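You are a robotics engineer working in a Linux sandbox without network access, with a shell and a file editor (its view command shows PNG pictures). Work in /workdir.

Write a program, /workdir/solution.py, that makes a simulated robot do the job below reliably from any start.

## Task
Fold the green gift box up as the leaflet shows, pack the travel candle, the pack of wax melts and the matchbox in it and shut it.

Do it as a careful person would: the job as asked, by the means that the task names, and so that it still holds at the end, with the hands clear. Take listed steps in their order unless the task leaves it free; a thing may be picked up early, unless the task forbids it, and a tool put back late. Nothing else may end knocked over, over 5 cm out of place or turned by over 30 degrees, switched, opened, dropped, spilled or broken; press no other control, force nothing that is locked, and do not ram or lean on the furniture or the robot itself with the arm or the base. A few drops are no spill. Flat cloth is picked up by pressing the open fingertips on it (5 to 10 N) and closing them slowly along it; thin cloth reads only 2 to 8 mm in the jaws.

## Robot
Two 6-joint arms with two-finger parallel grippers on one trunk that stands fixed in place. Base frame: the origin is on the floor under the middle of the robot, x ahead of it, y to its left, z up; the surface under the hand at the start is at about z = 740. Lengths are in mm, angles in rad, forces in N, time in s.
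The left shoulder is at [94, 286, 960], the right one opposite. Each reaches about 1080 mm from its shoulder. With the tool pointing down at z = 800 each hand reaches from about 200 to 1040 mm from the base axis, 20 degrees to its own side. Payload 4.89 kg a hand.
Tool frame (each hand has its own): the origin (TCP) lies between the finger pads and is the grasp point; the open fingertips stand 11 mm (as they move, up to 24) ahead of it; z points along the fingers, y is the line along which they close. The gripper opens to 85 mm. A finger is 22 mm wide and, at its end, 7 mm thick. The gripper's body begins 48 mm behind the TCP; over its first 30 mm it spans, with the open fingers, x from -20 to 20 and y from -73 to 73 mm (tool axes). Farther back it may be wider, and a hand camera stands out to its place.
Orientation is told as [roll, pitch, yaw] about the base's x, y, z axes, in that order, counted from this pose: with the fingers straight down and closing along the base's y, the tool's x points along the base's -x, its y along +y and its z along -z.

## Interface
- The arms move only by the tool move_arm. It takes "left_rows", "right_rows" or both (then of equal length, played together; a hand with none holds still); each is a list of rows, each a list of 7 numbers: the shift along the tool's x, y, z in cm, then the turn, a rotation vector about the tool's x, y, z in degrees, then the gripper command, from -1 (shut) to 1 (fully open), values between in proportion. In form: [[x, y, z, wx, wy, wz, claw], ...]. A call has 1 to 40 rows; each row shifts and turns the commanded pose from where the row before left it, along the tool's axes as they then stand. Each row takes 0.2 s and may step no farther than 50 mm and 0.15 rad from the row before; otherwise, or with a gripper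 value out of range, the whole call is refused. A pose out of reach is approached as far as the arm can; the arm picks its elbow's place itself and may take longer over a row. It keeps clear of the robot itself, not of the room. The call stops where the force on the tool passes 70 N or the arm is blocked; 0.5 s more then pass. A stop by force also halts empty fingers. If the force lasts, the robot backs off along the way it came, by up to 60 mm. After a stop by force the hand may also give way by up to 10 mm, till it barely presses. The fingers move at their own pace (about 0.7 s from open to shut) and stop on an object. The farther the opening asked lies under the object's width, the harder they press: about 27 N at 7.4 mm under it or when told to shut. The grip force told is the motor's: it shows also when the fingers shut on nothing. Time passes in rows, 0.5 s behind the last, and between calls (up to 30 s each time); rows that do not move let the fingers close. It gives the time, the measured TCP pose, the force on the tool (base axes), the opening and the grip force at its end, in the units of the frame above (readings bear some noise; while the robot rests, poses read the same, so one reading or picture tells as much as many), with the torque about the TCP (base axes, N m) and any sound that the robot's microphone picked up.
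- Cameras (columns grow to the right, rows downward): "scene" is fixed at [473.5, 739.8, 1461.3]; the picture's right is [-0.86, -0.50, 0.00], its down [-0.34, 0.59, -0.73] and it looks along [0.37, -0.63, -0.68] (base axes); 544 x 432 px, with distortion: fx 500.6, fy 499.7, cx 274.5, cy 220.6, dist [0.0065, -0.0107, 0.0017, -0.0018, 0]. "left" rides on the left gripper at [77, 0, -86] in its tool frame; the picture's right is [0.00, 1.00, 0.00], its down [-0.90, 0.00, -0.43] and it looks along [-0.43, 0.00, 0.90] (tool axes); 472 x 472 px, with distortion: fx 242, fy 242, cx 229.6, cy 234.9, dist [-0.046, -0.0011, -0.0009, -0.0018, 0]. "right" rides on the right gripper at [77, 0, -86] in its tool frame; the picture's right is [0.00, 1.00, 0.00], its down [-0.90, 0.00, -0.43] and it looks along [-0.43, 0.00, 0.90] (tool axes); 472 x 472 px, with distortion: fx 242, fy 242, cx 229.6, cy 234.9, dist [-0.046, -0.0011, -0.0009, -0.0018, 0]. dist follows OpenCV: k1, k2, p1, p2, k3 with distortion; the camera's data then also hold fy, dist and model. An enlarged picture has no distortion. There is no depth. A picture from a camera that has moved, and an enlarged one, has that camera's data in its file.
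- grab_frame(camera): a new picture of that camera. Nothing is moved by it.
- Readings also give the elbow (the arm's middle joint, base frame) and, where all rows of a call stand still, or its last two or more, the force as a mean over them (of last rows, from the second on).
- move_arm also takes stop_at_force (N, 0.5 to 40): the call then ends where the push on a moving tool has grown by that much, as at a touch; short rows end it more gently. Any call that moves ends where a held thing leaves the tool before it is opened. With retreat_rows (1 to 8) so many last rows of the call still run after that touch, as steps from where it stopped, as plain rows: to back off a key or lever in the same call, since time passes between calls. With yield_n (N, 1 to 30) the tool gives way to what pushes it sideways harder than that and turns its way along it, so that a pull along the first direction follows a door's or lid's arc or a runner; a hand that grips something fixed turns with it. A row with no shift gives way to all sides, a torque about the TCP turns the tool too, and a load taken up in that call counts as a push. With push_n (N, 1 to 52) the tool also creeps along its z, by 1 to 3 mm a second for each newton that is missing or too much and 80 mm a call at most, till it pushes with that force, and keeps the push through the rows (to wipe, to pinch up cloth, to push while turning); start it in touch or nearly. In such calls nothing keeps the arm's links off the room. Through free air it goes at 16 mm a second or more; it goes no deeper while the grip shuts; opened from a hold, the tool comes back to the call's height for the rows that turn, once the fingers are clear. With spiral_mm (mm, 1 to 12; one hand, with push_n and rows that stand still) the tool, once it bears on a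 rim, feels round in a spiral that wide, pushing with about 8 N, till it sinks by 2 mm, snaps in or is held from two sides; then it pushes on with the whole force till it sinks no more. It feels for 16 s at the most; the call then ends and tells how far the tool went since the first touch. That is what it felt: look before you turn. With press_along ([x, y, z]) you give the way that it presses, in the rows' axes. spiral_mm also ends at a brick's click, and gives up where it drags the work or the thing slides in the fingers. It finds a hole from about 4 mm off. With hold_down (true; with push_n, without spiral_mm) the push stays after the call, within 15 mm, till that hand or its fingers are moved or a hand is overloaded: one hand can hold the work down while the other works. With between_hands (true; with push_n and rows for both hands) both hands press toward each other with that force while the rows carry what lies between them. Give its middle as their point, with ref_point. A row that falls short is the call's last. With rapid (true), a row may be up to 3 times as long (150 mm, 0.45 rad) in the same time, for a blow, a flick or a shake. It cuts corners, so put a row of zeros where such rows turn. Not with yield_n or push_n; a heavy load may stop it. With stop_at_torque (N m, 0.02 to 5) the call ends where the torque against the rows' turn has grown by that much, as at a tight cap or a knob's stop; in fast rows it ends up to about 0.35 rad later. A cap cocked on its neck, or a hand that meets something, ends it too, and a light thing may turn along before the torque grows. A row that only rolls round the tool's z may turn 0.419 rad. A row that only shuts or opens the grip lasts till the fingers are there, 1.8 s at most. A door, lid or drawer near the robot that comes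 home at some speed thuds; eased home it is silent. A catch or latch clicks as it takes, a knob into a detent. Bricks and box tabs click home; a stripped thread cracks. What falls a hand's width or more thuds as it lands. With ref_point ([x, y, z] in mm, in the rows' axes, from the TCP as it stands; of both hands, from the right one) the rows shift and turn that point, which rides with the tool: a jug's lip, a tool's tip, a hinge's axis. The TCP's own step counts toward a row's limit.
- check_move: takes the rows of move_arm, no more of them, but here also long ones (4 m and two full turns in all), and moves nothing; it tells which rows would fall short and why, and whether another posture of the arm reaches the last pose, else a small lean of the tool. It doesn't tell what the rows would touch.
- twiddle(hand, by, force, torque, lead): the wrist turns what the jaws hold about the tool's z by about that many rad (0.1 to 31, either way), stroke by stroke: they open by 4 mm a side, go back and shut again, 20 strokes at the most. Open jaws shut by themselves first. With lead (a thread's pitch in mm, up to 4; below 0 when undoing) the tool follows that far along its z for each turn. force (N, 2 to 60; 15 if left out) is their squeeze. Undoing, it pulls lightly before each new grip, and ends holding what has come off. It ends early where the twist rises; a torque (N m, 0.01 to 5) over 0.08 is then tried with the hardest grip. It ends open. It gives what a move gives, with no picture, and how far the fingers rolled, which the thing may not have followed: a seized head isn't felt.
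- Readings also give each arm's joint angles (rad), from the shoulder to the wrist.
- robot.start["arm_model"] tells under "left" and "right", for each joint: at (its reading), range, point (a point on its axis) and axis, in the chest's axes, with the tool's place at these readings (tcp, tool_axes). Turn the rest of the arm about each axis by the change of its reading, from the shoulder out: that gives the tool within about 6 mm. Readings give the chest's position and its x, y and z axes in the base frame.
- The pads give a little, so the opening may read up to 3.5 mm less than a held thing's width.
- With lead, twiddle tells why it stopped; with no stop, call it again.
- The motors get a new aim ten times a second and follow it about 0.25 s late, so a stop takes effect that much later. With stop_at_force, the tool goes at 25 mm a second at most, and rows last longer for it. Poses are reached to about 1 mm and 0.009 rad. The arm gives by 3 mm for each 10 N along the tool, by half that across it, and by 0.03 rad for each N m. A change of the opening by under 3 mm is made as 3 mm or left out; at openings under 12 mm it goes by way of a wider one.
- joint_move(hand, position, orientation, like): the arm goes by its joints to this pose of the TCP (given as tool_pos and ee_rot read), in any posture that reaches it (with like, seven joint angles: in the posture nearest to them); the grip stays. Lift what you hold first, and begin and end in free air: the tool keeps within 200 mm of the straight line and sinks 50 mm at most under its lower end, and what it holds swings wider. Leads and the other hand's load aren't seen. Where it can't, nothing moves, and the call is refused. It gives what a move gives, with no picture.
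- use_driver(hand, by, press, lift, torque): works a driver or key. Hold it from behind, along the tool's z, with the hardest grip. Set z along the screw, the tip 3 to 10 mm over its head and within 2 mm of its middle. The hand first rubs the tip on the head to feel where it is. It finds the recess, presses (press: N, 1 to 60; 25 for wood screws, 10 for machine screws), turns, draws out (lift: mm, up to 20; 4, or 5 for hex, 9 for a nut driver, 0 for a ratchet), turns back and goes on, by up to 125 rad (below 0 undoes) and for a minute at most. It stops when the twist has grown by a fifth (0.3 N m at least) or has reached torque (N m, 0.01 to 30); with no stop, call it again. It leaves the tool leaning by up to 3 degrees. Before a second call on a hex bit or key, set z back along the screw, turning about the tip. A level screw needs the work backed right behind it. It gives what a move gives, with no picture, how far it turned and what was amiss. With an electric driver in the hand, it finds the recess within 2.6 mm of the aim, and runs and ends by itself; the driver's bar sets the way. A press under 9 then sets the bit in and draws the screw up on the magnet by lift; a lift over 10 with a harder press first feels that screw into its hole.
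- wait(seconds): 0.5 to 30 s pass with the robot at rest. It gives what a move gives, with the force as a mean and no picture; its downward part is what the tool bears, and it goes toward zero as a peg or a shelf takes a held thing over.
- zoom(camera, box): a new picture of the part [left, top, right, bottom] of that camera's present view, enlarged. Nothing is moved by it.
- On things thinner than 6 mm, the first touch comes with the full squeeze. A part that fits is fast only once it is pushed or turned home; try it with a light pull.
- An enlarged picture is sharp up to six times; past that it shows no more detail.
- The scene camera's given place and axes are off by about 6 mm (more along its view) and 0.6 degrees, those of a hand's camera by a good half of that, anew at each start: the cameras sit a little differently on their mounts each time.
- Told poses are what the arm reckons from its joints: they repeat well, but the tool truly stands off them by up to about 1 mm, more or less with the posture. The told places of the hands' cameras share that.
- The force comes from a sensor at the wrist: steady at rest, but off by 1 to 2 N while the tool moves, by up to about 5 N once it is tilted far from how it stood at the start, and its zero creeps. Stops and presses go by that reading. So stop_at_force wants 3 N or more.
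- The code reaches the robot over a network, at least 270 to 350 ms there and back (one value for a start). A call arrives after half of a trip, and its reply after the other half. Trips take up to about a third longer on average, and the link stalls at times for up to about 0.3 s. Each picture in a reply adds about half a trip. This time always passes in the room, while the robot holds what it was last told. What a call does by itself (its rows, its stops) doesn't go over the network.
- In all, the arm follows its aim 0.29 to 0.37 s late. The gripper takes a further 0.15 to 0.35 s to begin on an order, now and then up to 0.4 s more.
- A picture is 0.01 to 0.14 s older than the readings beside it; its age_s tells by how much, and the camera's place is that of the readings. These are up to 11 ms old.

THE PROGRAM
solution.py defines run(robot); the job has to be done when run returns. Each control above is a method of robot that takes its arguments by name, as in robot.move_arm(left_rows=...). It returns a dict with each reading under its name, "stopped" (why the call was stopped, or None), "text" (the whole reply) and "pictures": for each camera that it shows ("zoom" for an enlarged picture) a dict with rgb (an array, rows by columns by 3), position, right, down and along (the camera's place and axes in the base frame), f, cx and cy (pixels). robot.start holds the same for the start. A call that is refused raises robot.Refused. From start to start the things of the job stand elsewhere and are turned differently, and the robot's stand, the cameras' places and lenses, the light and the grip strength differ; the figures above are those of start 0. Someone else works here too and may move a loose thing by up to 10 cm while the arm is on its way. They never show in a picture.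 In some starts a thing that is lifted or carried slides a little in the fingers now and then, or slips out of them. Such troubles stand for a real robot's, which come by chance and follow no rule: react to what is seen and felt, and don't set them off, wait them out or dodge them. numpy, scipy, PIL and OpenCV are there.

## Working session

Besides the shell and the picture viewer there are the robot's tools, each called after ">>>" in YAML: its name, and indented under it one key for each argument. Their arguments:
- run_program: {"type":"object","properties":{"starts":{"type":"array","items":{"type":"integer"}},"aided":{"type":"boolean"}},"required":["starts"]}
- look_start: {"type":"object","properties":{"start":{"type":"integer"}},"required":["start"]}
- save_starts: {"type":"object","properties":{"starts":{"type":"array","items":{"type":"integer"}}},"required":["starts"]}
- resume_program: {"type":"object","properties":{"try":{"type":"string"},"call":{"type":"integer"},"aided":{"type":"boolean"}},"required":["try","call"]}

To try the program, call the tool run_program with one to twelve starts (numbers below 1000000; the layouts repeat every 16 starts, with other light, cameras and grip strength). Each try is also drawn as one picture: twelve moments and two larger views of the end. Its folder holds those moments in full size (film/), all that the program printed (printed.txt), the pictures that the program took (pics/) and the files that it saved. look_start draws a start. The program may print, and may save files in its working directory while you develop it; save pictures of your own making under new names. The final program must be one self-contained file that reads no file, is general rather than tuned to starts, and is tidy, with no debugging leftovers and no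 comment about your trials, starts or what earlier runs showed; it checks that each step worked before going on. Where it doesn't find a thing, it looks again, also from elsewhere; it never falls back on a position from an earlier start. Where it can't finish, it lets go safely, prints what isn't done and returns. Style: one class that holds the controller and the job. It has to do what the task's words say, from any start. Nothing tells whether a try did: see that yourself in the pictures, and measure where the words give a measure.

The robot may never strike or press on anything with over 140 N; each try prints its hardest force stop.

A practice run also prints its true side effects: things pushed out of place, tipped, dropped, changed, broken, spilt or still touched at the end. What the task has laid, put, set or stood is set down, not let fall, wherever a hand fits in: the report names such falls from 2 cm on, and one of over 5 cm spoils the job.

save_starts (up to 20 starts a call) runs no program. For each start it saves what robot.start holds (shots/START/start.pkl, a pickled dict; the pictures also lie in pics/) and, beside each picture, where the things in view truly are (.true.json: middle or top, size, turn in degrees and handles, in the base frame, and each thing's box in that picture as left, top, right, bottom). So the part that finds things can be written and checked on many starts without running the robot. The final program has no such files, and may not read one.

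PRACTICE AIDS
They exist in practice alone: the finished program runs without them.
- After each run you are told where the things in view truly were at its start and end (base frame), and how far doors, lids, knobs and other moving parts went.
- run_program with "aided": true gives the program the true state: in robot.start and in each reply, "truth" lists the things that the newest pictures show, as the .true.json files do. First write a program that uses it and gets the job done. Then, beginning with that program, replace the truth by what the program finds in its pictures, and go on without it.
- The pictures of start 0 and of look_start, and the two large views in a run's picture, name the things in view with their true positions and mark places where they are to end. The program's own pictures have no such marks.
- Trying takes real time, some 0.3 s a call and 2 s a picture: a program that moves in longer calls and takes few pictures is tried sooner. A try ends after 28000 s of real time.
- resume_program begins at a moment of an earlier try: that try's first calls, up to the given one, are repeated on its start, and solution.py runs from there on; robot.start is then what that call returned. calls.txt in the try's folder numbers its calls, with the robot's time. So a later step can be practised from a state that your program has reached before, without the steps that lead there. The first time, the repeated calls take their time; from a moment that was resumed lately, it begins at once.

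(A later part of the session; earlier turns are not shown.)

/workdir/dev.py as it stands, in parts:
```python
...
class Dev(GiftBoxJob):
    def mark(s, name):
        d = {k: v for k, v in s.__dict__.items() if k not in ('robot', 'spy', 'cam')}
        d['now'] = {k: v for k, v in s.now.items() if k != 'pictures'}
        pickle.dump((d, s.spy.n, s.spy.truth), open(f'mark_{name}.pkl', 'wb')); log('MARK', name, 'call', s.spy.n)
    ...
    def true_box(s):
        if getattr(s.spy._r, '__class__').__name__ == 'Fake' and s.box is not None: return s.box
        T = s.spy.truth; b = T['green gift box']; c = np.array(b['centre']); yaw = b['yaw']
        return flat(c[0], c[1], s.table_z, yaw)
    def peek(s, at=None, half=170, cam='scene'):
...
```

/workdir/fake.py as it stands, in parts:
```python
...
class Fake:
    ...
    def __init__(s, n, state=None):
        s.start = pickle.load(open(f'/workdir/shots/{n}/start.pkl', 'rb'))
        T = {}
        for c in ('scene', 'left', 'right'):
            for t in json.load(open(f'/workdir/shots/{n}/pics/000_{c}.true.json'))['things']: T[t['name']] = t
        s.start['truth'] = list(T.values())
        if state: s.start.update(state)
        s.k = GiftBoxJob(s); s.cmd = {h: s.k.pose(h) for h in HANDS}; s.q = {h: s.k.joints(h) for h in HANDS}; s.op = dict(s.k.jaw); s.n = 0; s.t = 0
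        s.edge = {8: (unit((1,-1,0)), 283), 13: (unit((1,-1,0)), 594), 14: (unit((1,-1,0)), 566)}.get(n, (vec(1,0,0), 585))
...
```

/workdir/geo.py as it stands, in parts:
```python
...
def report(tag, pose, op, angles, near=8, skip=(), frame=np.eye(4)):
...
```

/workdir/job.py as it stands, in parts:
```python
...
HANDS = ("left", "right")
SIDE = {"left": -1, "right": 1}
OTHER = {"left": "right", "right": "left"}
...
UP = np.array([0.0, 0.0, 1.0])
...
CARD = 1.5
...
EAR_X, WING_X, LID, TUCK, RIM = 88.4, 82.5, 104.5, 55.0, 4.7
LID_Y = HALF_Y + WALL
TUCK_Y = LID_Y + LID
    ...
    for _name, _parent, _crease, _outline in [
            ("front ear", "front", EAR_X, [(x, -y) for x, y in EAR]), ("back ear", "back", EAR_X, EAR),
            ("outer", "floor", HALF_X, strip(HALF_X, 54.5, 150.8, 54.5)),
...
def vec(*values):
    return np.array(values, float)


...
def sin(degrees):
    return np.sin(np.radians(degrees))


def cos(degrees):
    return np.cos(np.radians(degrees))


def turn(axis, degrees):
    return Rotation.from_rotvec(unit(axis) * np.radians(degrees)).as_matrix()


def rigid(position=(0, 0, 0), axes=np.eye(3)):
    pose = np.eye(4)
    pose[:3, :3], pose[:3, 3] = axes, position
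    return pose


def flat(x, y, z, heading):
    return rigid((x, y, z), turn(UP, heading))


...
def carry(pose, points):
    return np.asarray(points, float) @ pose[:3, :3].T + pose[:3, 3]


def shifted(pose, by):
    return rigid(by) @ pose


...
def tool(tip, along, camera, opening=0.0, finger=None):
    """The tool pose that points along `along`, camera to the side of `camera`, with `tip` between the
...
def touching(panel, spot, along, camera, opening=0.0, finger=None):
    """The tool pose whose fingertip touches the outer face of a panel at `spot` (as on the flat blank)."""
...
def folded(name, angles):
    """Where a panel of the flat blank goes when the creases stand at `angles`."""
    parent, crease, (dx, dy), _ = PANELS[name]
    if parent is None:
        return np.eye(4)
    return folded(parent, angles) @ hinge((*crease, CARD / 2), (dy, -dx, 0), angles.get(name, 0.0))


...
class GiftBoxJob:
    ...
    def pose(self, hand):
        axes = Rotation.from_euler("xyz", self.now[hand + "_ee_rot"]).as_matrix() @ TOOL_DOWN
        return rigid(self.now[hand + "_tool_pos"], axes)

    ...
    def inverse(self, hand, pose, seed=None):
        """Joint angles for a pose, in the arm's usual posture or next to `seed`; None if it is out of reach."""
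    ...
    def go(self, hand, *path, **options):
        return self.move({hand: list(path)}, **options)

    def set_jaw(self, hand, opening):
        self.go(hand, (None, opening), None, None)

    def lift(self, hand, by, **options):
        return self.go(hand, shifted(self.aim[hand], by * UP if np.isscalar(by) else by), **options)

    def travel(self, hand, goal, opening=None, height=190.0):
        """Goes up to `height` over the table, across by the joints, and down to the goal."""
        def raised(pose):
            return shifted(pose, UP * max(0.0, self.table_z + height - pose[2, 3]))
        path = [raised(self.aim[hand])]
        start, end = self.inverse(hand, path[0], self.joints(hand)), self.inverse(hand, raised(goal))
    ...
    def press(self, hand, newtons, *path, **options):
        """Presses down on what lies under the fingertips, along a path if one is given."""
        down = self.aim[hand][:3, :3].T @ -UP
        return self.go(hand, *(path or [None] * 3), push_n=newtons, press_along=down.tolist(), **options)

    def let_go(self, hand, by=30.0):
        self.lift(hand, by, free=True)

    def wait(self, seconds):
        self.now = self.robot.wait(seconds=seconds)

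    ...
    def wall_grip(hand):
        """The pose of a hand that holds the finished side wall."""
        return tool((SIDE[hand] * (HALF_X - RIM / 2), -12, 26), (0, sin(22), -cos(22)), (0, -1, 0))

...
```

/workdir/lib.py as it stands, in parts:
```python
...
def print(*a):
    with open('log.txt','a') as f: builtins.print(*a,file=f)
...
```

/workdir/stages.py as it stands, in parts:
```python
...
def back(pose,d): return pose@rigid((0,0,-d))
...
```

View /tmp/a.png

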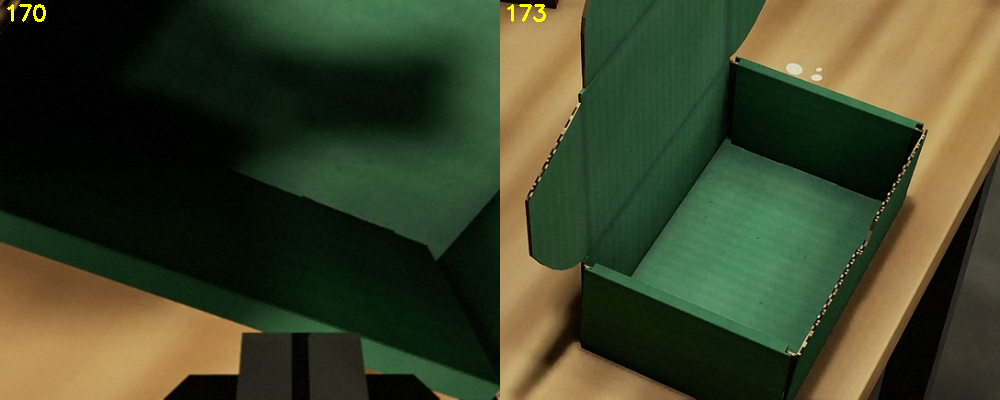

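```bash
cd /workdir
cat >> job.py <<'EOF'

    @staticmethod
    def wing_path(hand):
        """Fingertip poses that sweep a wing of the upright lid round, by the wing's angle."""
        side, name, path = SIDE[hand], hand + " wing", {}
        for angle in range(-30, 136, 15):
            panel = folded(name, {"back": 87, name: angle})
            lean = np.interp(angle, [0, 60, 120], [0.4, -0.1, -0.7])
            path[angle] = touching(panel, (side * (WING_X + 42), LID_Y + 48), (-side * 1.2, -lean, -1), (side, 0, 0))
        return path

    @staticmethod
    def tuck_fork(hand, lid, tuck):
        """The pose of jaws that straddle the tuck flap."""
        grip = tool((0, TUCK_Y + 20, CARD / 2), (0, -1, 0), (SIDE[hand], 0, 0))
        return folded("tuck", {"back": 87, "lid": lid, "tuck": tuck}) @ grip

    @staticmethod
    def knee_pinch(hand, lid, tuck):
        """Pose and opening with one fingertip on the lid and the other on the tuck flap."""
        angles = {"back": 87, "lid": lid, "tuck": tuck}
        on_lid = carry(folded("lid", angles), (0, TUCK_Y - 28, 0))
        on_tuck = carry(folded("tuck", angles), (0, TUCK_Y + 36, 0))
        across = on_tuck - on_lid
        opening = np.linalg.norm(across)
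        return tool((on_lid + on_tuck) / 2, np.cross((1, 0, 0), across), (SIDE[hand], 0, 0), opening), opening
EOF
cat >> stages.py <<'EOF'
ITEMS={'travel candle':(56,26,(18,14),(33,4),0),'pack of wax melts':(40,18,(-26,4),(-33,0),0),'matchbox':(36,17,(-1,-14),None,-8)}
def shove_path(width,high,place,push):
    s=np.sign(push[0]); op=width+10
    return [(tool((place[0]-s*(width/2+5*(k==0))+push[0]*f,place[1]+push[1]*f,1.5+high-12+2*f),(s*sin(t),0,-cos(t)),(0,-1,0),op,(-s,0,0)),op) for k,(f,t) in enumerate(((0,0),(0,10),(.25,17),(.5,23),(.75,27),(1,30)))]
def st_pack(j,name,hand):
    width,high,place,push,off=ITEMS[name]; t=j.spy.truth[name]; c=vec(*t['centre']); 
    yaw=t['yaw'] if 'candle' not in name else 180
    d=vec(cos(yaw),sin(yaw),0); d=d if d[0]<0 else -d
    P=tool((*(c-off*d)[:2],740+high-12),-UP,d,width)
    j.travel(hand,shifted(P,50*UP),width+22,height=250); j.go(hand,P); j.set_jaw(hand,width-4)
    Q=j.box@tool((*place,1.5+high-12),-UP,(0,-1,0),width)
    j.travel(hand,shifted(Q,90*UP),height=250); j.go(hand,shifted(Q,6*UP)); j.go(hand,shifted(Q,-2*UP),stop_at_force=3,step=1.5); j.go(hand,Q)
    j.set_jaw(hand,width+(10 if push else 5))
    if push: j.go(hand,*[(j.box@p,o) for p,o in shove_path(width,high,place,push)],step=6,twist=.08); j.go(hand,shifted(j.aim[hand],j.box[:3,:3]@vec(-np.sign(push[0])*5,0,0)))
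    j.go(hand,back(j.aim[hand],110)); j.peek((0,0,30),120)
def st_wing(j,hand):
    P={a:j.box@p for a,p in j.wing_path(hand).items()}; B=j.box[:3,:3]
    j.travel(hand,shifted(P[-30],B@vec(SIDE[hand]*70,0,40)),0,height=260)
    j.go(hand,*[p for a,p in P.items() if a<=120],step=12); j.wait(8)
    j.go(hand,*[P[a] for a in (105,90,75,60,45)],step=15); j.go(hand,shifted(P[45],B@vec(SIDE[hand]*120,-30,80)))
def st_tuck(j,hand):
    F=lambda l,t:j.box@j.tuck_fork(hand,l,t)
    j.travel(hand,back(F(-1,0),50),40,height=250); j.go(hand,F(-1,0)); j.set_jaw(hand,4.5)
    for l,t in ((-8,30),(-20,60),(-33,85),(-47,110)): j.go(hand,F(l,t),step=12,twist=.08)
    j.peek((0,60,120),150); j.wait(8)
    j.go(hand,F(-30,85),F(-10,65),F(10,60),step=12,twist=.08); j.set_jaw(hand,25); j.go(hand,back(j.aim[hand],50)); j.peek((0,60,120),150)
def st_close(j,hand):
    K=lambda l,t:(lambda p,o:(j.box@p,o))(*j.knee_pinch(hand,l,t))
    j.go(hand,shifted(j.aim[hand],60*UP),(shifted(K(-15,55)[0],40*UP),K(-15,55)[1]))
    j.go(hand,*[K(l,55) for l in range(-15,46,10)],step=12); j.peek((0,0,100),130)
    for t in (70,85,100,112): j.go(hand,K(45,t),None,None,step=4,twist=.04)
    j.peek((0,0,100),130)
    j.go(hand,K(55,112),K(62,111),K(67,110),step=6); j.peek((0,0,80),130)
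    A=lambda l,lean,o:(j.box@tool(carry(folded('lid',{'back':87,'lid':l}),(0,TUCK_Y-28,0)),(0,-sin(lean),-cos(lean)),(SIDE[hand],0,0),o,(0,1,0)),o)
    j.go(hand,A(67,-25,45),A(68,-10,55),A(70,5,60),step=5,twist=.06)
    j.go(hand,A(80,12,60),A(88,12,60),A(93,12,60),None,None,step=5); j.peek((0,0,50),130)
    j.lift(hand,60); j.lift(hand,vec(0,-SIDE[hand]*150,30)); j.wait(10); j.peek((0,0,50),130)
EOF
cat > solution.py <<'EOF'
import sys; sys.path.insert(0,'/workdir')
from stages import *
def run(robot):
    j=Dev(robot,resume='024:free'); j.box=flat(673,109,740,-90)
    j.travel('right',tool((600,-300,1000),-UP,(-1,0,0)))
    st_pack(j,'travel candle','left'); j.travel('left',tool((600,450,1000),-UP,(-1,0,0)))
    st_pack(j,'pack of wax melts','right'); st_pack(j,'matchbox','right'); j.box=j.true_box(); j.mark('packed')
    st_wing(j,'right'); st_wing(j,'left'); j.peek((0,0,80),130); j.box=j.true_box(); j.mark('wings')
    st_tuck(j,'right'); j.box=j.true_box(); j.mark('tuck'); st_close(j,'right')
EOF
python3 fake.py; cat > /tmp/t.py <<'EOF'
import sys; sys.path.insert(0,'/workdir')
from geo import *
from stages import *
A={'front':86,'back':86,**{f'{h} {n}':90 for h in HANDS for n in ('front ear','back ear','outer','rim','inner')}}
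for n,(w,h,pl,pu,off) in ITEMS.items():
    if pu:
        for p,o in shove_path(w,h,pl,pu): report(n,p,o,A,skip=('floor',),near=6)
for a,p in GiftBoxJob.wing_path('right').items(): report(a,p,0,{**A,'back':87,'right wing':a})
for l,t in ((45,55),(45,112),(62,111),(67,110)):
    p,o=GiftBoxJob.knee_pinch('right',l,t); report((l,t,round(o),p[:3,2].round(2)),p,o,{**A,'back':87,'lid':l,'tuck':t,'left wing':88,'right wing':88})
EOF
python3 /tmp/t.py
```

```text
travel candle lid:block -7
travel candle lid:block -7
travel candle lid:block -7 | tuck:block 3
travel candle lid:block -8 | tuck:block 3
travel candle lid:block -9 | tuck:block 3 | right rim:backing 4 | right inner:backing 4
travel candle lid:block -10 | tuck:block 4 | right back ear:pad 3 | right outer:backing 3 | right rim:backing 0 | right inner:backing 0
pack of wax melts lid:block 2
pack of wax melts lid:block 2
pack of wax melts lid:block 2
pack of wax melts lid:block 2
pack of wax melts lid:block 2 | left back ear:backing 4 | left inner:backing 3
pack of wax melts lid:block 2 | left front ear:pad 1 | left back ear:backing -1 | left outer:backing 1 | left rim:backing 3 | left inner:backing -2
-30 right wing:backing -1
-15 right wing:backing 1
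0 right wing:backing 2
15 right wing:backing 1
30 right wing:backing 1
45 right wing:pad 2
60 right wing:pad 3
75 right wing:pad 1
90 right wing:pad 1
105 right wing:pad 2
120 right wing:pad 2
135 right wing:pad 2
(45, 55, 58, array([ 0. , -0.3, -1. ])) lid:pad 1 | tuck:pad 1
(45, 112, 38, array([ 0. ,  0.3, -0.9])) lid:pad 2 | tuck:pad 1
(62, 111, 38, array([ 0. ,  0.6, -0.8])) lid:pad 2 | tuck:pad 1
(67, 110, 38, array([ 0. ,  0.6, -0.8])) lid:pad 2 | tuck:pad 1Traceback (most recent call last):
  File "/workdir/fake.py", line 60, in <module>
    f = Fake(n); runpy.run_path('/workdir/solution.py')['run'](f); print('dry run done', f.n, 'calls', round(f.t), 's')
                 ~~~~~~~~~~~~~~~~~~~~~~~~~~~~~~~~~~~~~~~~~~~~~^^^
  File "/workdir/solution.py", line 7, in run
    st_pack(j,'pack of wax melts','right'); st_pack(j,'matchbox','right'); j.box=j.true_box(); j.mark('packed')
                                            ~~~~~~~^^^^^^^^^^^^^^^^^^^^^^
  File "/workdir/stages.py", line 72, in st_pack
    j.travel(hand,shifted(P,50*UP),width+22,height=250); j.go(hand,P); j.set_jaw(hand,width-4)
    ~~~~~~~~^^^^^^^^^^^^^^^^^^^^^^^^^^^^^^^^^^^^^^^^^^^
  File "/workdir/job.py", line 300, in travel
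    raise Trouble("a place is out of reach")
job.Trouble: a place is out of reach
```

```bash
cd /workdir && cat > /tmp/t2.py <<'EOF'
import sys; sys.path.insert(0,'/workdir')
from fake import *
import fake
f=Fake(0); j=f.k
print(np.array(j.model['right']['range']).round(2).tolist()); print(np.array(j.model['right']['point']).round().tolist())
for z in (750,850,990,1100):
  for d in ((-.88,-.47,0),(-1,0,0)):
    print(z,d,j.inverse('right',tool((807,-87,z),-UP,d)))
d,n,T=pickle.load(open('runs/024_start0/mark_free.pkl','rb')); print(T['pack of wax melts'])
EOF
python3 /tmp/t2.py
```

```text
[[-2.97, 2.97], [-1.66, 1.95], [0.0, 0.0], [0.03, 2.86], [-1.15, 4.76], [-2.97, 2.97], [-3.05, 3.05]]
[[60.0, -420.0, 0.0], [34.0, -284.0, 0.0], [34.0, -284.0, 0.0], [173.0, -391.0, 409.0], [547.0, -321.0, 315.0], [524.0, -196.0, 315.0], [622.0, -177.0, 215.0]]
750 (-0.88, -0.47, 0) [ 0.3  1.   0.   1.   2.   1.6 -0.2]
750 (-1, 0, 0) [0.3 1.  0.  1.  2.  1.6 0.3]
850 (-0.88, -0.47, 0) [ 0.3  0.9  0.   1.   1.9  1.6 -0.2]
850 (-1, 0, 0) [0.3 0.9 0.  1.  1.9 1.6 0.3]
990 (-0.88, -0.47, 0) [ 0.3  0.8  0.   0.7  1.5  1.6 -0.2]
990 (-1, 0, 0) [0.3 0.8 0.  0.7 1.5 1.6 0.3]
1100 (-0.88, -0.47, 0) None
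1100 (-1, 0, 0) None
{'name': 'pack of wax melts', 'centre': [807.0, -87.0, 749.0], 'size': [72.0, 40.0, 18.0], 'yaw': -152.0, 'tilt': 0, 'foot_top_z': [740.0, 758.0]}
```

```bash
cd /workdir && cat >> /tmp/t2.py <<'EOF'
for z in range(940,1010,10): print(z,j.inverse('right',tool((807,-87,z-22),-UP,(-.88,-.47,0))),j.inverse('left',tool((932,410,z-22),-UP,(-1,0,0))))
EOF
python3 /tmp/t2.py | tail -7; sed -n 70,73p stages.py; grep -n "j.travel(hand,shifted(Q" stages.py
```

```text
940 [ 0.3  0.8  0.   0.9  1.7  1.6 -0.2] [-0.1  1.1  0.   0.5  1.5  1.6 -0.1]
950 [ 0.3  0.8  0.   0.8  1.7  1.6 -0.2] [-0.1  1.1  0.   0.4  1.5  1.6 -0.1]
960 [ 0.3  0.8  0.   0.8  1.7  1.6 -0.2] [-0.1  1.1  0.   0.4  1.5  1.6 -0.1]
970 [ 0.3  0.8  0.   0.8  1.6  1.6 -0.2] [-0.1  1.1  0.   0.4  1.4  1.6 -0.1]
980 [ 0.3  0.8  0.   0.8  1.6  1.6 -0.2] [-0.1  1.1  0.   0.3  1.4  1.6 -0.1]
990 [ 0.3  0.8  0.   0.8  1.6  1.6 -0.2] [-0.1  1.1  0.   0.3  1.4  1.6 -0.1]
1000 [ 0.3  0.8  0.   0.7  1.6  1.6 -0.2] [-0.1  1.1  0.   0.2  1.3  1.6 -0.1]
    d=vec(cos(yaw),sin(yaw),0); d=d if d[0]<0 else -d
    P=tool((*(c-off*d)[:2],740+high-12),-UP,d,width)
    j.travel(hand,shifted(P,50*UP),width+22,height=250); j.go(hand,P); j.set_jaw(hand,width-4)
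    Q=j.box@tool((*place,1.5+high-12),-UP,(0,-1,0),width)
74:    j.travel(hand,shifted(Q,90*UP),height=250); j.go(hand,shifted(Q,6*UP)); j.go(hand,shifted(Q,-2*UP),stop_at_force=3,step=1.5); j.go(hand,Q)
```

```bash
cd /workdir && sed -i 's|raise Trouble("a place is out of reach")|raise Trouble(f"the {hand} hand cannot reach {raised(goal)[:3, 3].round()}")|' job.py && python3 fake.py 2>&1 | tail -1; python3 - <<'EOF'
import sys; sys.path.insert(0,'/workdir')
from fake import *
d,n,T=pickle.load(open('runs/024_start0/mark_free.pkl','rb')); print(np.array(d['model']['right']['point']).round().tolist(), d['model']['right']['at'])
j=Fake(0).k; print(j.model['right']['at'])
for yaw in (-152,-151,-153,-160,-170):
  print([j.inverse('right',rigid((807,-87,z),tool((0,0,0),-UP,(cos(yaw),sin(yaw),0))[:3,:3])) is not None for z in range(900,1020,10)])
EOF
```

```text
job.Trouble: the right hand cannot reach [891. -43. 990.]
[[60.0, -420.0, 0.0], [34.0, -284.0, 0.0], [34.0, -284.0, 0.0], [173.0, -391.0, 409.0], [547.0, -321.0, 315.0], [524.0, -196.0, 315.0], [622.0, -177.0, 215.0]] [0.1871, 0.27838, 0.0, 1.53432, 1.81287, 1.5708, 0.18727]
[0.1871, 0.27838, 0.0, 1.53432, 1.81287, 1.5708, 0.18727]
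[True, True, True, True, True, True, True, True, True, True, True, True]
[True, True, True, True, True, True, True, True, True, True, True, True]
[True, True, True, True, True, True, True, True, True, True, True, True]
[True, True, True, True, True, True, True, True, True, True, True, True]
[True, True, True, True, True, True, True, True, True, True, True, True]
```

```bash
cd /workdir && python3 - <<'EOF'
s=open('job.py').read()
s=s.replace('''            return shifted(pose, UP * max(0.0, self.table_z + height - pose[2, 3]))
''','''            for rise in np.arange(max(0.0, self.table_z + height - pose[2, 3]), 0, -20):
                if self.inverse(hand, shifted(pose, UP * rise)) is not None:
                    return shifted(pose, UP * rise)
            return pose
''')
open('job.py','w').write(s)
s=open('stages.py').read()
s=s.replace("op=width+10","op=width+7").replace("((0,0),(0,10),(.25,17),(.5,23),(.75,27),(1,30))","((0,0),(0,10),(.25,19),(.5,26),(.75,32),(1,36))").replace("width+(10 if push else 5)","width+(7 if push else 5)").replace("(56,26,(18,14),(33,4),0)","(56,26,(18,10),(33,6),0)")
open('stages.py','w').write(s)
EOF
python3 fake.py; python3 /tmp/t.py | head -12
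```

```text
travel candle lid:block -3
travel candle lid:block -3 | tuck:block 5
travel candle lid:block -4 | tuck:block 3
travel candle lid:block -6 | tuck:block 3
travel candle lid:block -7 | tuck:block 5
travel candle lid:block -9
pack of wax melts lid:block 2
pack of wax melts lid:block 2
pack of wax melts lid:block 2
pack of wax melts lid:block 2
pack of wax melts lid:block 2 | table:pad 6
pack of wax melts lid:block 2 | left back ear:backing 5 | left inner:backing 3Traceback (most recent call last):
  File "/workdir/fake.py", line 60, in <module>
    f = Fake(n); runpy.run_path('/workdir/solution.py')['run'](f); print('dry run done', f.n, 'calls', round(f.t), 's')
                 ~~~~~~~~~~~~~~~~~~~~~~~~~~~~~~~~~~~~~~~~~~~~~^^^
  File "/workdir/solution.py", line 9, in run
    st_tuck(j,'right'); j.box=j.true_box(); j.mark('tuck'); st_close(j,'right')
    ~~~~~~~^^^^^^^^^^^
  File "/workdir/stages.py", line 85, in st_tuck
    j.travel(hand,back(F(-1,0),50),40,height=250); j.go(hand,F(-1,0)); j.set_jaw(hand,4.5)
    ~~~~~~~~^^^^^^^^^^^^^^^^^^^^^^^^^^^^^^^^^^^^^
  File "/workdir/job.py", line 303, in travel
    raise Trouble(f"the {hand} hand cannot reach {raised(goal)[:3, 3].round()}")
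job.Trouble: the right hand cannot reach [744. 109. 999.]
```

```bash
cd /workdir && sed -i "s/st_tuck(j,'right')/st_tuck(j,'left')/; s/st_close(j,'right')/st_close(j,'left')/" solution.py && python3 fake.py
```

```text
189 ['st_close:91', 'run:9'] {'left unreachable': (16, array([727., 109., 961.]), array([ 0.2,  1. ,  0. ,  0.6,  1. ,  1.5, -1.4]))}
190 ['st_close:92', 'run:9'] {'left unreachable': (0, array([766., 109., 936.]), array([ 0.2,  1. ,  0. ,  0.6,  1. ,  1.5, -1.4]))}
dry run done 205 calls 166 s
```

```bash
cd /workdir && python3 - <<'EOF'
s=open('stages.py').read()
a=s.index("    j.go(hand,shifted(j.aim[hand],60*UP),(shifted(K(-15"); b=s.index("    for t in (70,85,100,112)")
Adef=s[s.index("    A=lambda l,lean,o"):s.index("    j.go(hand,A(67,-25,45)")]
s=s[:a]+Adef+'''    j.go(hand,shifted(j.aim[hand],50*UP),(shifted(A(-12,0,85)[0],80*UP),85))
    j.go(hand,*[A(l,0,85) for l in range(-12,30,10)],A(38,8,75),K(45,55),step=12); j.peek((0,0,100),130)
'''+s[b:].replace(Adef,'')
open('stages.py','w').write(s)
EOF
python3 fake.py
```

```text
dry run done 205 calls 165 s
```

>>> resume_program:
  try: "024_start0"
  call: 127
  aided: true

```text
start 0: the program ran to its end; ended at 606 s after 78 calls; force stops 1, the hardest at 70 N; side effects: gift box on the floor; picture: runs/025_start0/film.png
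truly, at the start (base frame, mm): green gift box middle [723.0, 197.0, 741.0], turned -80.0 degrees; travel candle middle [932.0, 410.0, 753.0], turned -36.0 degrees; green gift box inside top [727.0, 198.0, 742.0], turned -80.0 degrees; pack of wax melts middle [807.0, -87.0, 749.0], turned -152.0 degrees; matchbox middle [899.0, -40.0, 748.0], turned -161.0 degrees; green gift box left front ear middle [624.0, 293.0, 741.0], turned to -0.0 degrees (shut 90.0, open 0.0); green gift box left inner wall middle [692.0, 379.0, 741.0], turned to 0.0 degrees (shut 90.0, open 0.0); green gift box left wall top middle [697.0, 348.0, 741.0], turned to 0.0 degrees (shut 90.0, open 0.0); green gift box left outer wall middle [703.0, 316.0, 741.0], turned to -0.0 degrees (shut 90.0, open 0.0); green gift box front wall middle [641.0, 183.0, 741.0], turned to 0.0 degrees (shut 90.0, open 0.0); green gift box right inner wall middle [754.0, 14.0, 741.0], turned to 0.0 degrees (shut 90.0, open 0.0); green gift box left back ear middle [785.0, 321.0, 741.0], turned to 0.0 degrees (shut 90.0, open 0.0); green gift box right front ear middle [661.0, 73.0, 741.0], turned to -0.0 degrees (shut 90.0, open 0.0); green gift box right wall top middle [749.0, 46.0, 741.0], turned to 0.0 degrees (shut 90.0, open 0.0); green gift box right outer wall middle [743.0, 78.0, 741.0], turned to -0.0 degrees (shut 90.0, open 0.0); green gift box back wall middle [805.0, 211.0, 741.0], turned to -0.0 degrees (shut 90.0, open 0.0)
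truly, at the end (base frame, mm): green gift box middle [380.0, -60.0, 1.0], turned -144.0 degrees; travel candle middle [333.0, -92.0, 15.0], turned 50.0 degrees; green gift box inside top [382.0, -64.0, 2.0], turned -144.0 degrees; pack of wax melts middle [425.0, -38.0, 11.0], turned 128.0 degrees; matchbox middle [399.0, -67.0, 10.0], turned 128.0 degrees
truly, parts that move: green gift box left front ear turns from 90 (shut) to 0 (open) degrees: -0 at the start, -0 to 89.5 on the way, 89.5 at the end; green gift box left inner wall turns from 90 (shut) to 0 (open) degrees: 0 at the start, 0 to 96.4 on the way, 94.8 at the end; green gift box left wall top turns from 90 (shut) to 0 (open) degrees: 0 at the start, 0 to 84.5 on the way, 84.5 at the end; green gift box left outer wall turns from 90 (shut) to 0 (open) degrees: -0 at the start, -0 to 89.9 on the way, 89.6 at the end; green gift box front wall turns from 90 (shut) to 0 (open) degrees: 0 at the start, 0 to 89.3 on the way, 89.3 at the end; green gift box right inner wall turns from 90 (shut) to 0 (open) degrees: 0 at the start, 0 to 99.2 on the way, 84.6 at the end; green gift box left back ear turns from 90 (shut) to 0 (open) degrees: 0 at the start, 0 to 89.5 on the way, 89.5 at the end; green gift box right front ear turns from 90 (shut) to 0 (open) degrees: -0 at the start, -0 to 90.1 on the way, 89.5 at the end
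```

```bash
cd /workdir && ./lg 100 170 | grep -v "peek<\|wait<st_ears $\|run [LR] $\|^left_\|^right_\|   state" ; ./sheet 12
```

```text
[128] travel<run R B=86 F=86 Lbe=89 Lfe=89 Li=95 Lo=90 Lt=84 Rt=95 Rw=13 box@673,109,741,-90,0 matchbox@899,-40,748,-161,0 melts@807,-87,749,-152,0 candle@932,410,753,-36
[129] travel<st_pack L leaflet@1135,260,873,-92,0 candle@1160,650,800,180,0
[131] set_jaw<st_pack L o=56.2 
[132] travel<st_pack L F=[ 1.  -1.4  5.2] o=56.2 LID=20 Rbe=90 Rfe=90 Ri=84 Ro=90 TUCK=23 box@676,109,759,-90,20 candle@684,92,847,-36,9
[133] st_pack<run L o=56.2 LID=3 box@691,109,741,-90,0 candle@682,91,758,-36,7
    left off by [-2.2  0.  -2.4] 0.9deg
[134] st_pack<run L o=56.2 STOP in row 5 (left hand): the force on the tool changed by as much candle@682,91,755,-35,0
[135] st_pack<run L o=56.2 
[136] set_jaw<st_pack L 
[137] st_pack<run L candle@683,60,755,-43,0
[139] st_pack<run L TUCK=11 box@695,111,741,-92,0 candle@684,62,755,-46,0
[143] travel<st_pack R 
[145] set_jaw<st_pack R o=39.5 
[146] travel<st_pack R o=39.5 melts@677,135,840,-180,0
[147] st_pack<run R o=39.5 box@693,111,741,-91,0 melts@678,135,756,-180,3
[148] st_pack<run R o=39.5 STOP in row 6 (right hand): the force on the tool changed by as muc melts@678,135,753,-180,3
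[149] st_pack<run R F=[-1.  -0.8  4.1] o=39.5 melts@678,135,753,180,3
[150] set_jaw<st_pack R melts@677,135,751,180,0
[151] st_pack<run R melts@678,167,751,180,0
[155] travel<st_pack R TUCK=10
[157] set_jaw<st_pack R o=36.1 
[158] travel<st_pack R o=36.1 TUCK=12 matchbox@667,110,840,-180,0
[159] st_pack<run R o=36.1 STOP in row 3 (right hand): the force on the tool passed its limit  box@691,109,741,-90,0 matchbox@667,111,763,180,1 melts@676,166,751,-180,0 c
[160] st_pack<run R o=36.1 STOP in row 11 (right hand): the force on the tool changed by as mu matchbox@667,110,750,180,0
[161] st_pack<run R o=36.1 
[162] set_jaw<st_pack R candle@686,55,755,-38,0
MARK packed call 164
[165] travel<st_wing R F=[-0.7 -4.2 -1. ] 
[166] st_wing<run R F=[-1.1 -4.8  2. ] Rw=17 box@667,151,741,-101,0 matchbox@644,157,751,169,0 melts@663,210,751,170,0 candle@653,99,755,-48,0
[167] wait<st_wing 
[168] st_wing<run R Rw=13
[170] travel<st_wing L 
[171] st_wing<run L B=90 LID=6 Lw=2 box@614,133,741,-67,0 matchbox@591,124,750,-156,0 melts@577,180,751,-156,0 candle@631,81,755,-14,0
[172] wait<st_wing 
MARK wings call 175
[176] travel<st_tuck L 
[177] st_tuck<run L LID=6
[178] set_jaw<st_tuck L LID=5
[179] st_tuck<run L F=[-1.   0.4  4.3] TUCK=18
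[180] st_tuck<run L F=[-2.4  1.2  4.2] LID=1 TUCK=68 box@615,134,750,-66,9 matchbox@594,126,763,-156,9 melts@580,181,762,-156,9 candle@634,84,764,-14,9
[181] st_tuck<run L F=[-0.7  0.9  6.9] TUCK=107 box@617,135,757,-66,18 matchbox@598,128,774,-156,18 melts@583,183,772,-156,18 candle@638,85,772,-15,18
    left off by [-0.6 -0.2  3.1] 0.3deg
[182] st_tuck<run L F=[-1.7  0.5  3.8] LID=4 TUCK=134 box@624,138,770,-66,33 matchbox@646,150,765,-159,33 melts@619,198,769,-156,33 candle@672,100,768,-20,33
[184] wait<st_tuck 
[185] st_tuck<run L LID=10 TUCK=88 box@615,133,741,-66,0 matchbox@636,145,750,-156,0 melts@606,192,751,-156,0 candle@659,94,755,-15,0
[186] set_jaw<st_tuck L LID=13 TUCK=104
[187] st_tuck<run L LID=5 TUCK=82
MARK tuck call 188
[190] st_close<run L B=91 LID=-6 TUCK=94 box@552,106,748,-66,8 matchbox@574,118,754,-156,8 melts@545,165,756,-156,8 candle@597,67,759,-15,8
[192] st_close<run L STOP in row 6 (left hand): the held thing left the tool; the comman LID=-4 TUCK=96 box@542,102,751,-66,11 matchbox@565,114,756,-156,11 melts@535,161,
[193] st_close<run L o=54.0 TUCK=100 box@542,102,749,-66,9 matchbox@565,114,755,-156,9 melts@535,162,756,-156,9 candle@588,64,760,-15,9
[194] st_close<run L o=54.0 TUCK=107 box@543,103,747,-66,7 matchbox@565,115,754,-156,7 melts@535,162,754,-156,7 candle@588,64,759,-15,7
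[195] st_close<run L o=54.0 TUCK=113 box@547,105,744,-66,3 matchbox@569,117,752,-156,3 melts@539,164,753,-156,3 candle@592,66,757,-14,3
[197] st_close<run L F=[-3.  -0.2 17.1] o=56.2 B=84 F=89 LID=51 TUCK=109 box@550,106,758,-65,18 matchbox@573,118,759,-156,18 melts@543,166,762,-156,18 candle@598,69,763,-
    left off by [-0.5 -1.3  7.9] 0.5deg
[199] st_close<run L STOP in row 15 (left hand): the held thing left the tool; the comma !heard: thud, thud box@395,-35,1,-147,0 matchbox@421,-41,11,121,0 melts@450,-14,1
[200] st_close<run L box@380,-60,1,-144,0 matchbox@399,-67,10,128,0 melts@425,-38,11,128,0 candle@333,-92,15,50,0
[202] lift<st_close L 
[203] lift<st_close L 
[204] wait<st_close 
```

View /tmp/a.png

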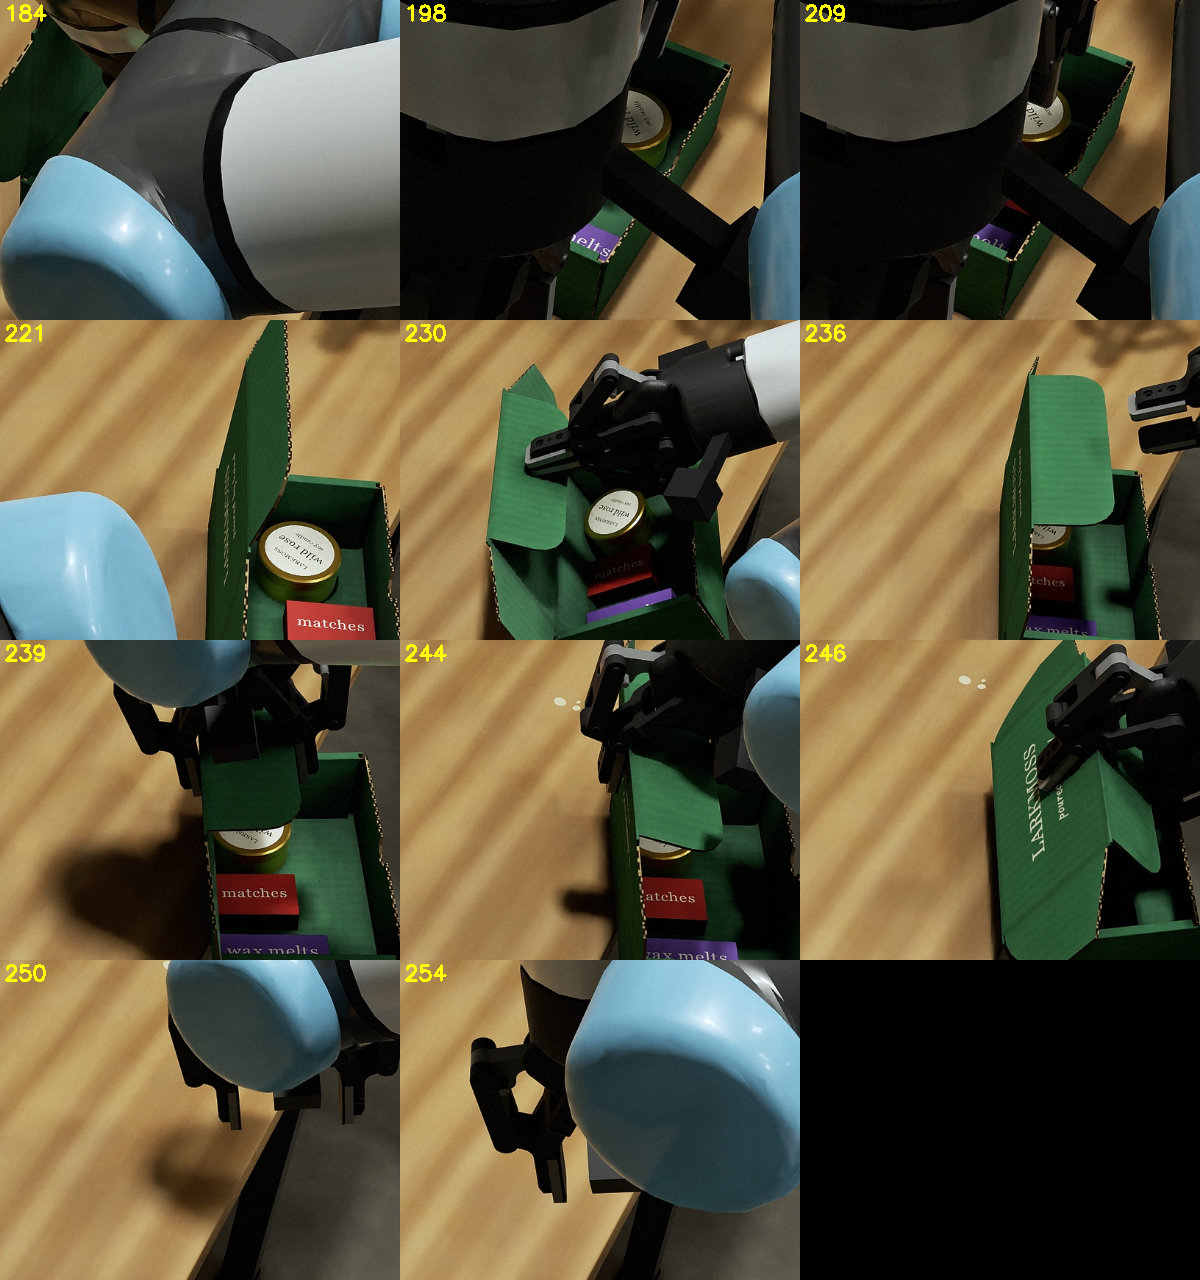

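```bash
cd /workdir
python3 - <<'EOF'
s=open('stages.py').read()
a=s.index("ITEMS={")
s=s[:a]+'''ITEMS={'travel candle':(56,26,(18,12),(33,5),0),'pack of wax melts':(40,18,(-26,4),(-33,0),0),'matchbox':(36,17,(-1,-14),None,-8)}
LEAN=turn((1,0,0),10)
def shove_path(width,high,place,push):
    s=np.sign(push[0]); op=width+7
    return [(tool((place[0]-s*(width/2+3.5*(k==0))+push[0]*f,place[1]+push[1]*f,1.5+high-11+2*f),LEAN@vec(s*sin(t),0,-cos(t)),(0,-1,0),op,(-s,0,0)),op) for k,(f,t) in enumerate(((0,0),(0,10),(.25,19),(.5,26),(.75,32),(1,36)))]
def st_pack(j,name,hand):
    width,high,place,push,off=ITEMS[name]; t=j.spy.truth[name]; c=vec(*t['centre']); 
    yaw=t['yaw'] if 'candle' not in name else 180
    d=vec(cos(yaw),sin(yaw),0); d=d if d[0]<0 else -d
    P=tool((*(c-off*d)[:2],740+high-11),-UP*cos(10)-d*sin(10),d,width)
    j.travel(hand,shifted(P,50*UP),width+22,height=250); j.go(hand,P); j.set_jaw(hand,width-4)
    Q=j.box@tool((*place,1.5+high-11),LEAN@-UP,(0,-1,0),width); F=j.box[:3,1]
    j.travel(hand,shifted(Q,90*UP-(place[1]+35)*F),height=250); j.go(hand,shifted(Q,60*UP-max(0,place[1])*F),shifted(Q,8*UP)); j.go(hand,shifted(Q,-2*UP),stop_at_force=3,step=1.5); j.go(hand,Q)
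    j.set_jaw(hand,width+(7 if push else 5))
    if push: j.go(hand,*[(j.box@p,o) for p,o in shove_path(width,high,place,push)],step=6,twist=.08); j.go(hand,shifted(j.aim[hand],j.box[:3,:3]@vec(-np.sign(push[0])*5,0,0)))
    j.go(hand,back(j.aim[hand],110))
def st_hold(j,hand):
    W=j.box@j.wall_grip(hand)@rigid((0,0,-12)); j.travel(hand,back(W,70),30,height=200); j.go(hand,W); j.set_jaw(hand,0)
def st_unhold(j,hand):
    j.set_jaw(hand,24); j.go(hand,back(j.aim[hand],70))
def st_wing(j,hand):
    P={a:j.box@p for a,p in j.wing_path(hand).items()}; B=j.box[:3,:3]
    j.travel(hand,shifted(P[-30],B@vec(SIDE[hand]*70,0,40)),0,height=200)
    j.go(hand,*[p for a,p in P.items() if a<=135],step=12); j.wait(8)
    j.go(hand,*[P[a] for a in (120,105,90,75,60,45)],step=15); j.go(hand,shifted(P[45],B@vec(SIDE[hand]*70,-60,60)))
def st_tuck(j,hand):
    F=lambda l,t:j.box@j.tuck_fork(hand,l,t)
    j.travel(hand,back(F(1,0),50),50,height=250); j.go(hand,F(1,0)); j.set_jaw(hand,4.5)
    for l,t in ((-5,30),(-14,60),(-26,85),(-40,103)): j.go(hand,F(l,t),step=12,twist=.08)
    j.peek((0,60,120),150); j.wait(8)
    j.go(hand,F(-25,80),F(-5,62),F(12,55),step=12,twist=.08); j.set_jaw(hand,25); j.go(hand,back(j.aim[hand],50)); j.peek((0,60,120),150)
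def st_close(j,hand):
    g=OTHER[hand]; s=SIDE[g]
    st_unhold(j,g); j.set_jaw(g,0); p=j.box@tool((s*90,-43,70),(-s*.25,.9,-1),(s,-1,0)); j.go(g,shifted(p,20*UP),p); j.press(g,15,hold_down=True)
    K=lambda l,t:(lambda p,o:(j.box@p,o))(*j.knee_pinch(hand,l,t))
    A=lambda l,lean,o,at=28:(j.box@tool(carry(folded('lid',{'back':87,'lid':l}),(0,TUCK_Y-at,0)),(0,-sin(lean),-cos(lean)),(SIDE[hand],0,0),o,(0,1,0)),o)
    j.go(hand,shifted(j.aim[hand],70*UP),(shifted(A(-20,-10,85,12)[0],80*UP),85))
    j.go(hand,*[A(l,-10+(l+20)/4,85,12+(l+20)/4) for l in range(-20,31,10)],step=12); j.peek((0,0,100),130)
    j.let_go(g,10); j.lift(g,j.box[:3,:3]@vec(s*100,-60,50))
    j.go(hand,A(38,8,75),K(45,55),step=10); j.mark('knee')
    for t in (70,85,100,112): j.go(hand,K(45,t),None,None,step=4,twist=.04)
    j.peek((0,0,100),130)
    j.go(hand,K(55,112),K(62,111),K(67,110),step=6); j.peek((0,0,80),130)
    j.go(hand,A(67,-25,45),A(68,-10,55),A(70,5,60),step=5,twist=.06) and j.go(hand,A(70,5,60),step=5,twist=.06)
    j.go(hand,A(80,12,60),A(88,12,60),A(93,12,60),None,None,step=5); j.peek((0,0,50),130)
    j.lift(hand,60); j.lift(hand,vec(-100,-SIDE[hand]*250,30)); j.wait(10); j.peek((0,0,50),130)
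'''
open('stages.py','w').write(s)
EOF
cat > solution.py <<'EOF'
import sys; sys.path.insert(0,'/workdir')
from stages import *
def run(robot):
    j=Dev(robot,resume='024:free'); j.box=flat(673,109,740,-90)
    j.travel('right',tool((600,-300,1000),-UP,(-1,0,0)))
    st_pack(j,'travel candle','left'); j.travel('left',tool((600,450,1000),-UP,(-1,0,0)))
    st_pack(j,'pack of wax melts','right'); st_pack(j,'matchbox','right'); j.lift('right',vec(0,-200,60)); j.peek((0,0,60),130); j.box=j.true_box(); j.mark('packed')
    st_hold(j,'left'); st_wing(j,'right'); st_hold(j,'right'); st_unhold(j,'left'); st_wing(j,'left'); j.peek((0,0,80),130); j.mark('wings')
    st_tuck(j,'left'); j.mark('tuck'); st_close(j,'left')
EOF
python3 fake.py
```

```text
188 ['st_tuck:91', 'run:9'] {'arms': (2, 2, 24, 25)}
189 ['st_tuck:91', 'run:9'] {'arms': (1, 2, 24, 24)}
192 ['st_tuck:93', 'run:9'] {'arms': (-14, 9, 35, 28)}
193 ['set_jaw:288', 'st_tuck:93', 'run:9'] {'arms': (-14, 0, 35, 28)}
194 ['st_tuck:93', 'run:9'] {'arms': (-14, 0, 35, 27)}
196 ['set_jaw:288', 'st_unhold:82', 'st_close:96'] {'arms': (-5, 2, 35, 27)}
197 ['st_unhold:82', 'st_close:96', 'run:9'] {'arms': (-7, 1, 35, 28)}
198 ['set_jaw:288', 'st_close:96', 'run:9'] {'arms': (-5, 0, 35, 29)}
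199 ['st_close:96', 'run:9'] {'arms': (-8, 1, 35, 28)}
dry run done 220 calls 196 s
```

```bash
cd /workdir && python3 - <<'EOF'
s=open('job.py').read()
s=s.replace("grip = tool((0, TUCK_Y + 20, CARD / 2)","grip = tool((SIDE[hand] * 45, TUCK_Y + 20, CARD / 2)")
s=s.replace('(0, TUCK_Y - 28, 0))','(SIDE[hand] * 35, TUCK_Y - 28, 0))').replace('(0, TUCK_Y + 36, 0))','(SIDE[hand] * 35, TUCK_Y + 36, 0))')
open('job.py','w').write(s)
s=open('stages.py').read()
s=s.replace("(0,TUCK_Y-at,0)","(SIDE[hand]*35,TUCK_Y-at,0)")
open('stages.py','w').write(s)
EOF
python3 fake.py
```

```text
dry run done 220 calls 196 s
```

>>> resume_program:
  try: "024_start0"
  call: 127
  aided: true

```text
start 0: the program ran to its end; ended at 640 s after 93 calls; force stops 0; side effects: gift box on the floor; picture: runs/026_start0/film.png
truly, at the start (base frame, mm): green gift box middle [723.0, 197.0, 741.0], turned -80.0 degrees; travel candle middle [932.0, 410.0, 753.0], turned -36.0 degrees; green gift box inside top [727.0, 198.0, 742.0], turned -80.0 degrees; pack of wax melts middle [807.0, -87.0, 749.0], turned -152.0 degrees; matchbox middle [899.0, -40.0, 748.0], turned -161.0 degrees; green gift box left front ear middle [624.0, 293.0, 741.0], turned to -0.0 degrees (shut 90.0, open 0.0); green gift box left inner wall middle [692.0, 379.0, 741.0], turned to 0.0 degrees (shut 90.0, open 0.0); green gift box left wall top middle [697.0, 348.0, 741.0], turned to 0.0 degrees (shut 90.0, open 0.0); green gift box left outer wall middle [703.0, 316.0, 741.0], turned to -0.0 degrees (shut 90.0, open 0.0); green gift box front wall middle [641.0, 183.0, 741.0], turned to 0.0 degrees (shut 90.0, open 0.0); green gift box right inner wall middle [754.0, 14.0, 741.0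], turned to 0.0 degrees (shut 90.0, open 0.0); green gift box left back ear middle [785.0, 321.0, 741.0], turned to 0.0 degrees (shut 90.0, open 0.0); green gift box right front ear middle [661.0, 73.0, 741.0], turned to -0.0 degrees (shut 90.0, open 0.0); green gift box right wall top middle [749.0, 46.0, 741.0], turned to 0.0 degrees (shut 90.0, open 0.0); green gift box right outer wall middle [743.0, 78.0, 741.0], turned to -0.0 degrees (shut 90.0, open 0.0); green gift box back wall middle [805.0, 211.0, 741.0], turned to -0.0 degrees (shut 90.0, open 0.0)
truly, at the end (base frame, mm): green gift box middle [386.0, 95.0, 77.0], turned -32.0 degrees; travel candle middle [391.0, 147.0, 25.0], turned -160.0 degrees; pack of wax melts middle [419.0, 195.0, 11.0], turned -46.0 degrees
truly, parts that move: green gift box left front ear turns from 90 (shut) to 0 (open) degrees: -0 at the start, -0 to 89.5 on the way, 89.5 at the end; green gift box left inner wall turns from 90 (shut) to 0 (open) degrees: 0 at the start, 0 to 95.2 on the way, 90.8 at the end; green gift box left wall top turns from 90 (shut) to 0 (open) degrees: 0 at the start, 0 to 88.6 on the way, 88.5 at the end; green gift box left outer wall turns from 90 (shut) to 0 (open) degrees: -0 at the start, -0 to 90 on the way, 89.6 at the end; green gift box front wall turns from 90 (shut) to 0 (open) degrees: 0 at the start, 0 to 91.3 on the way, 90.8 at the end; green gift box right inner wall turns from 90 (shut) to 0 (open) degrees: 0 at the start, 0 to 85.4 on the way, 85.3 at the end; green gift box left back ear turns from 90 (shut) to 0 (open) degrees: 0 at the start, 0 to 89.5 on the way, 89.5 at the end; green gift box right front ear turns from 90 (shut) to 0 (open) degrees: -0 at the start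, -0 to 90 on the way, 89.5 at the end
```

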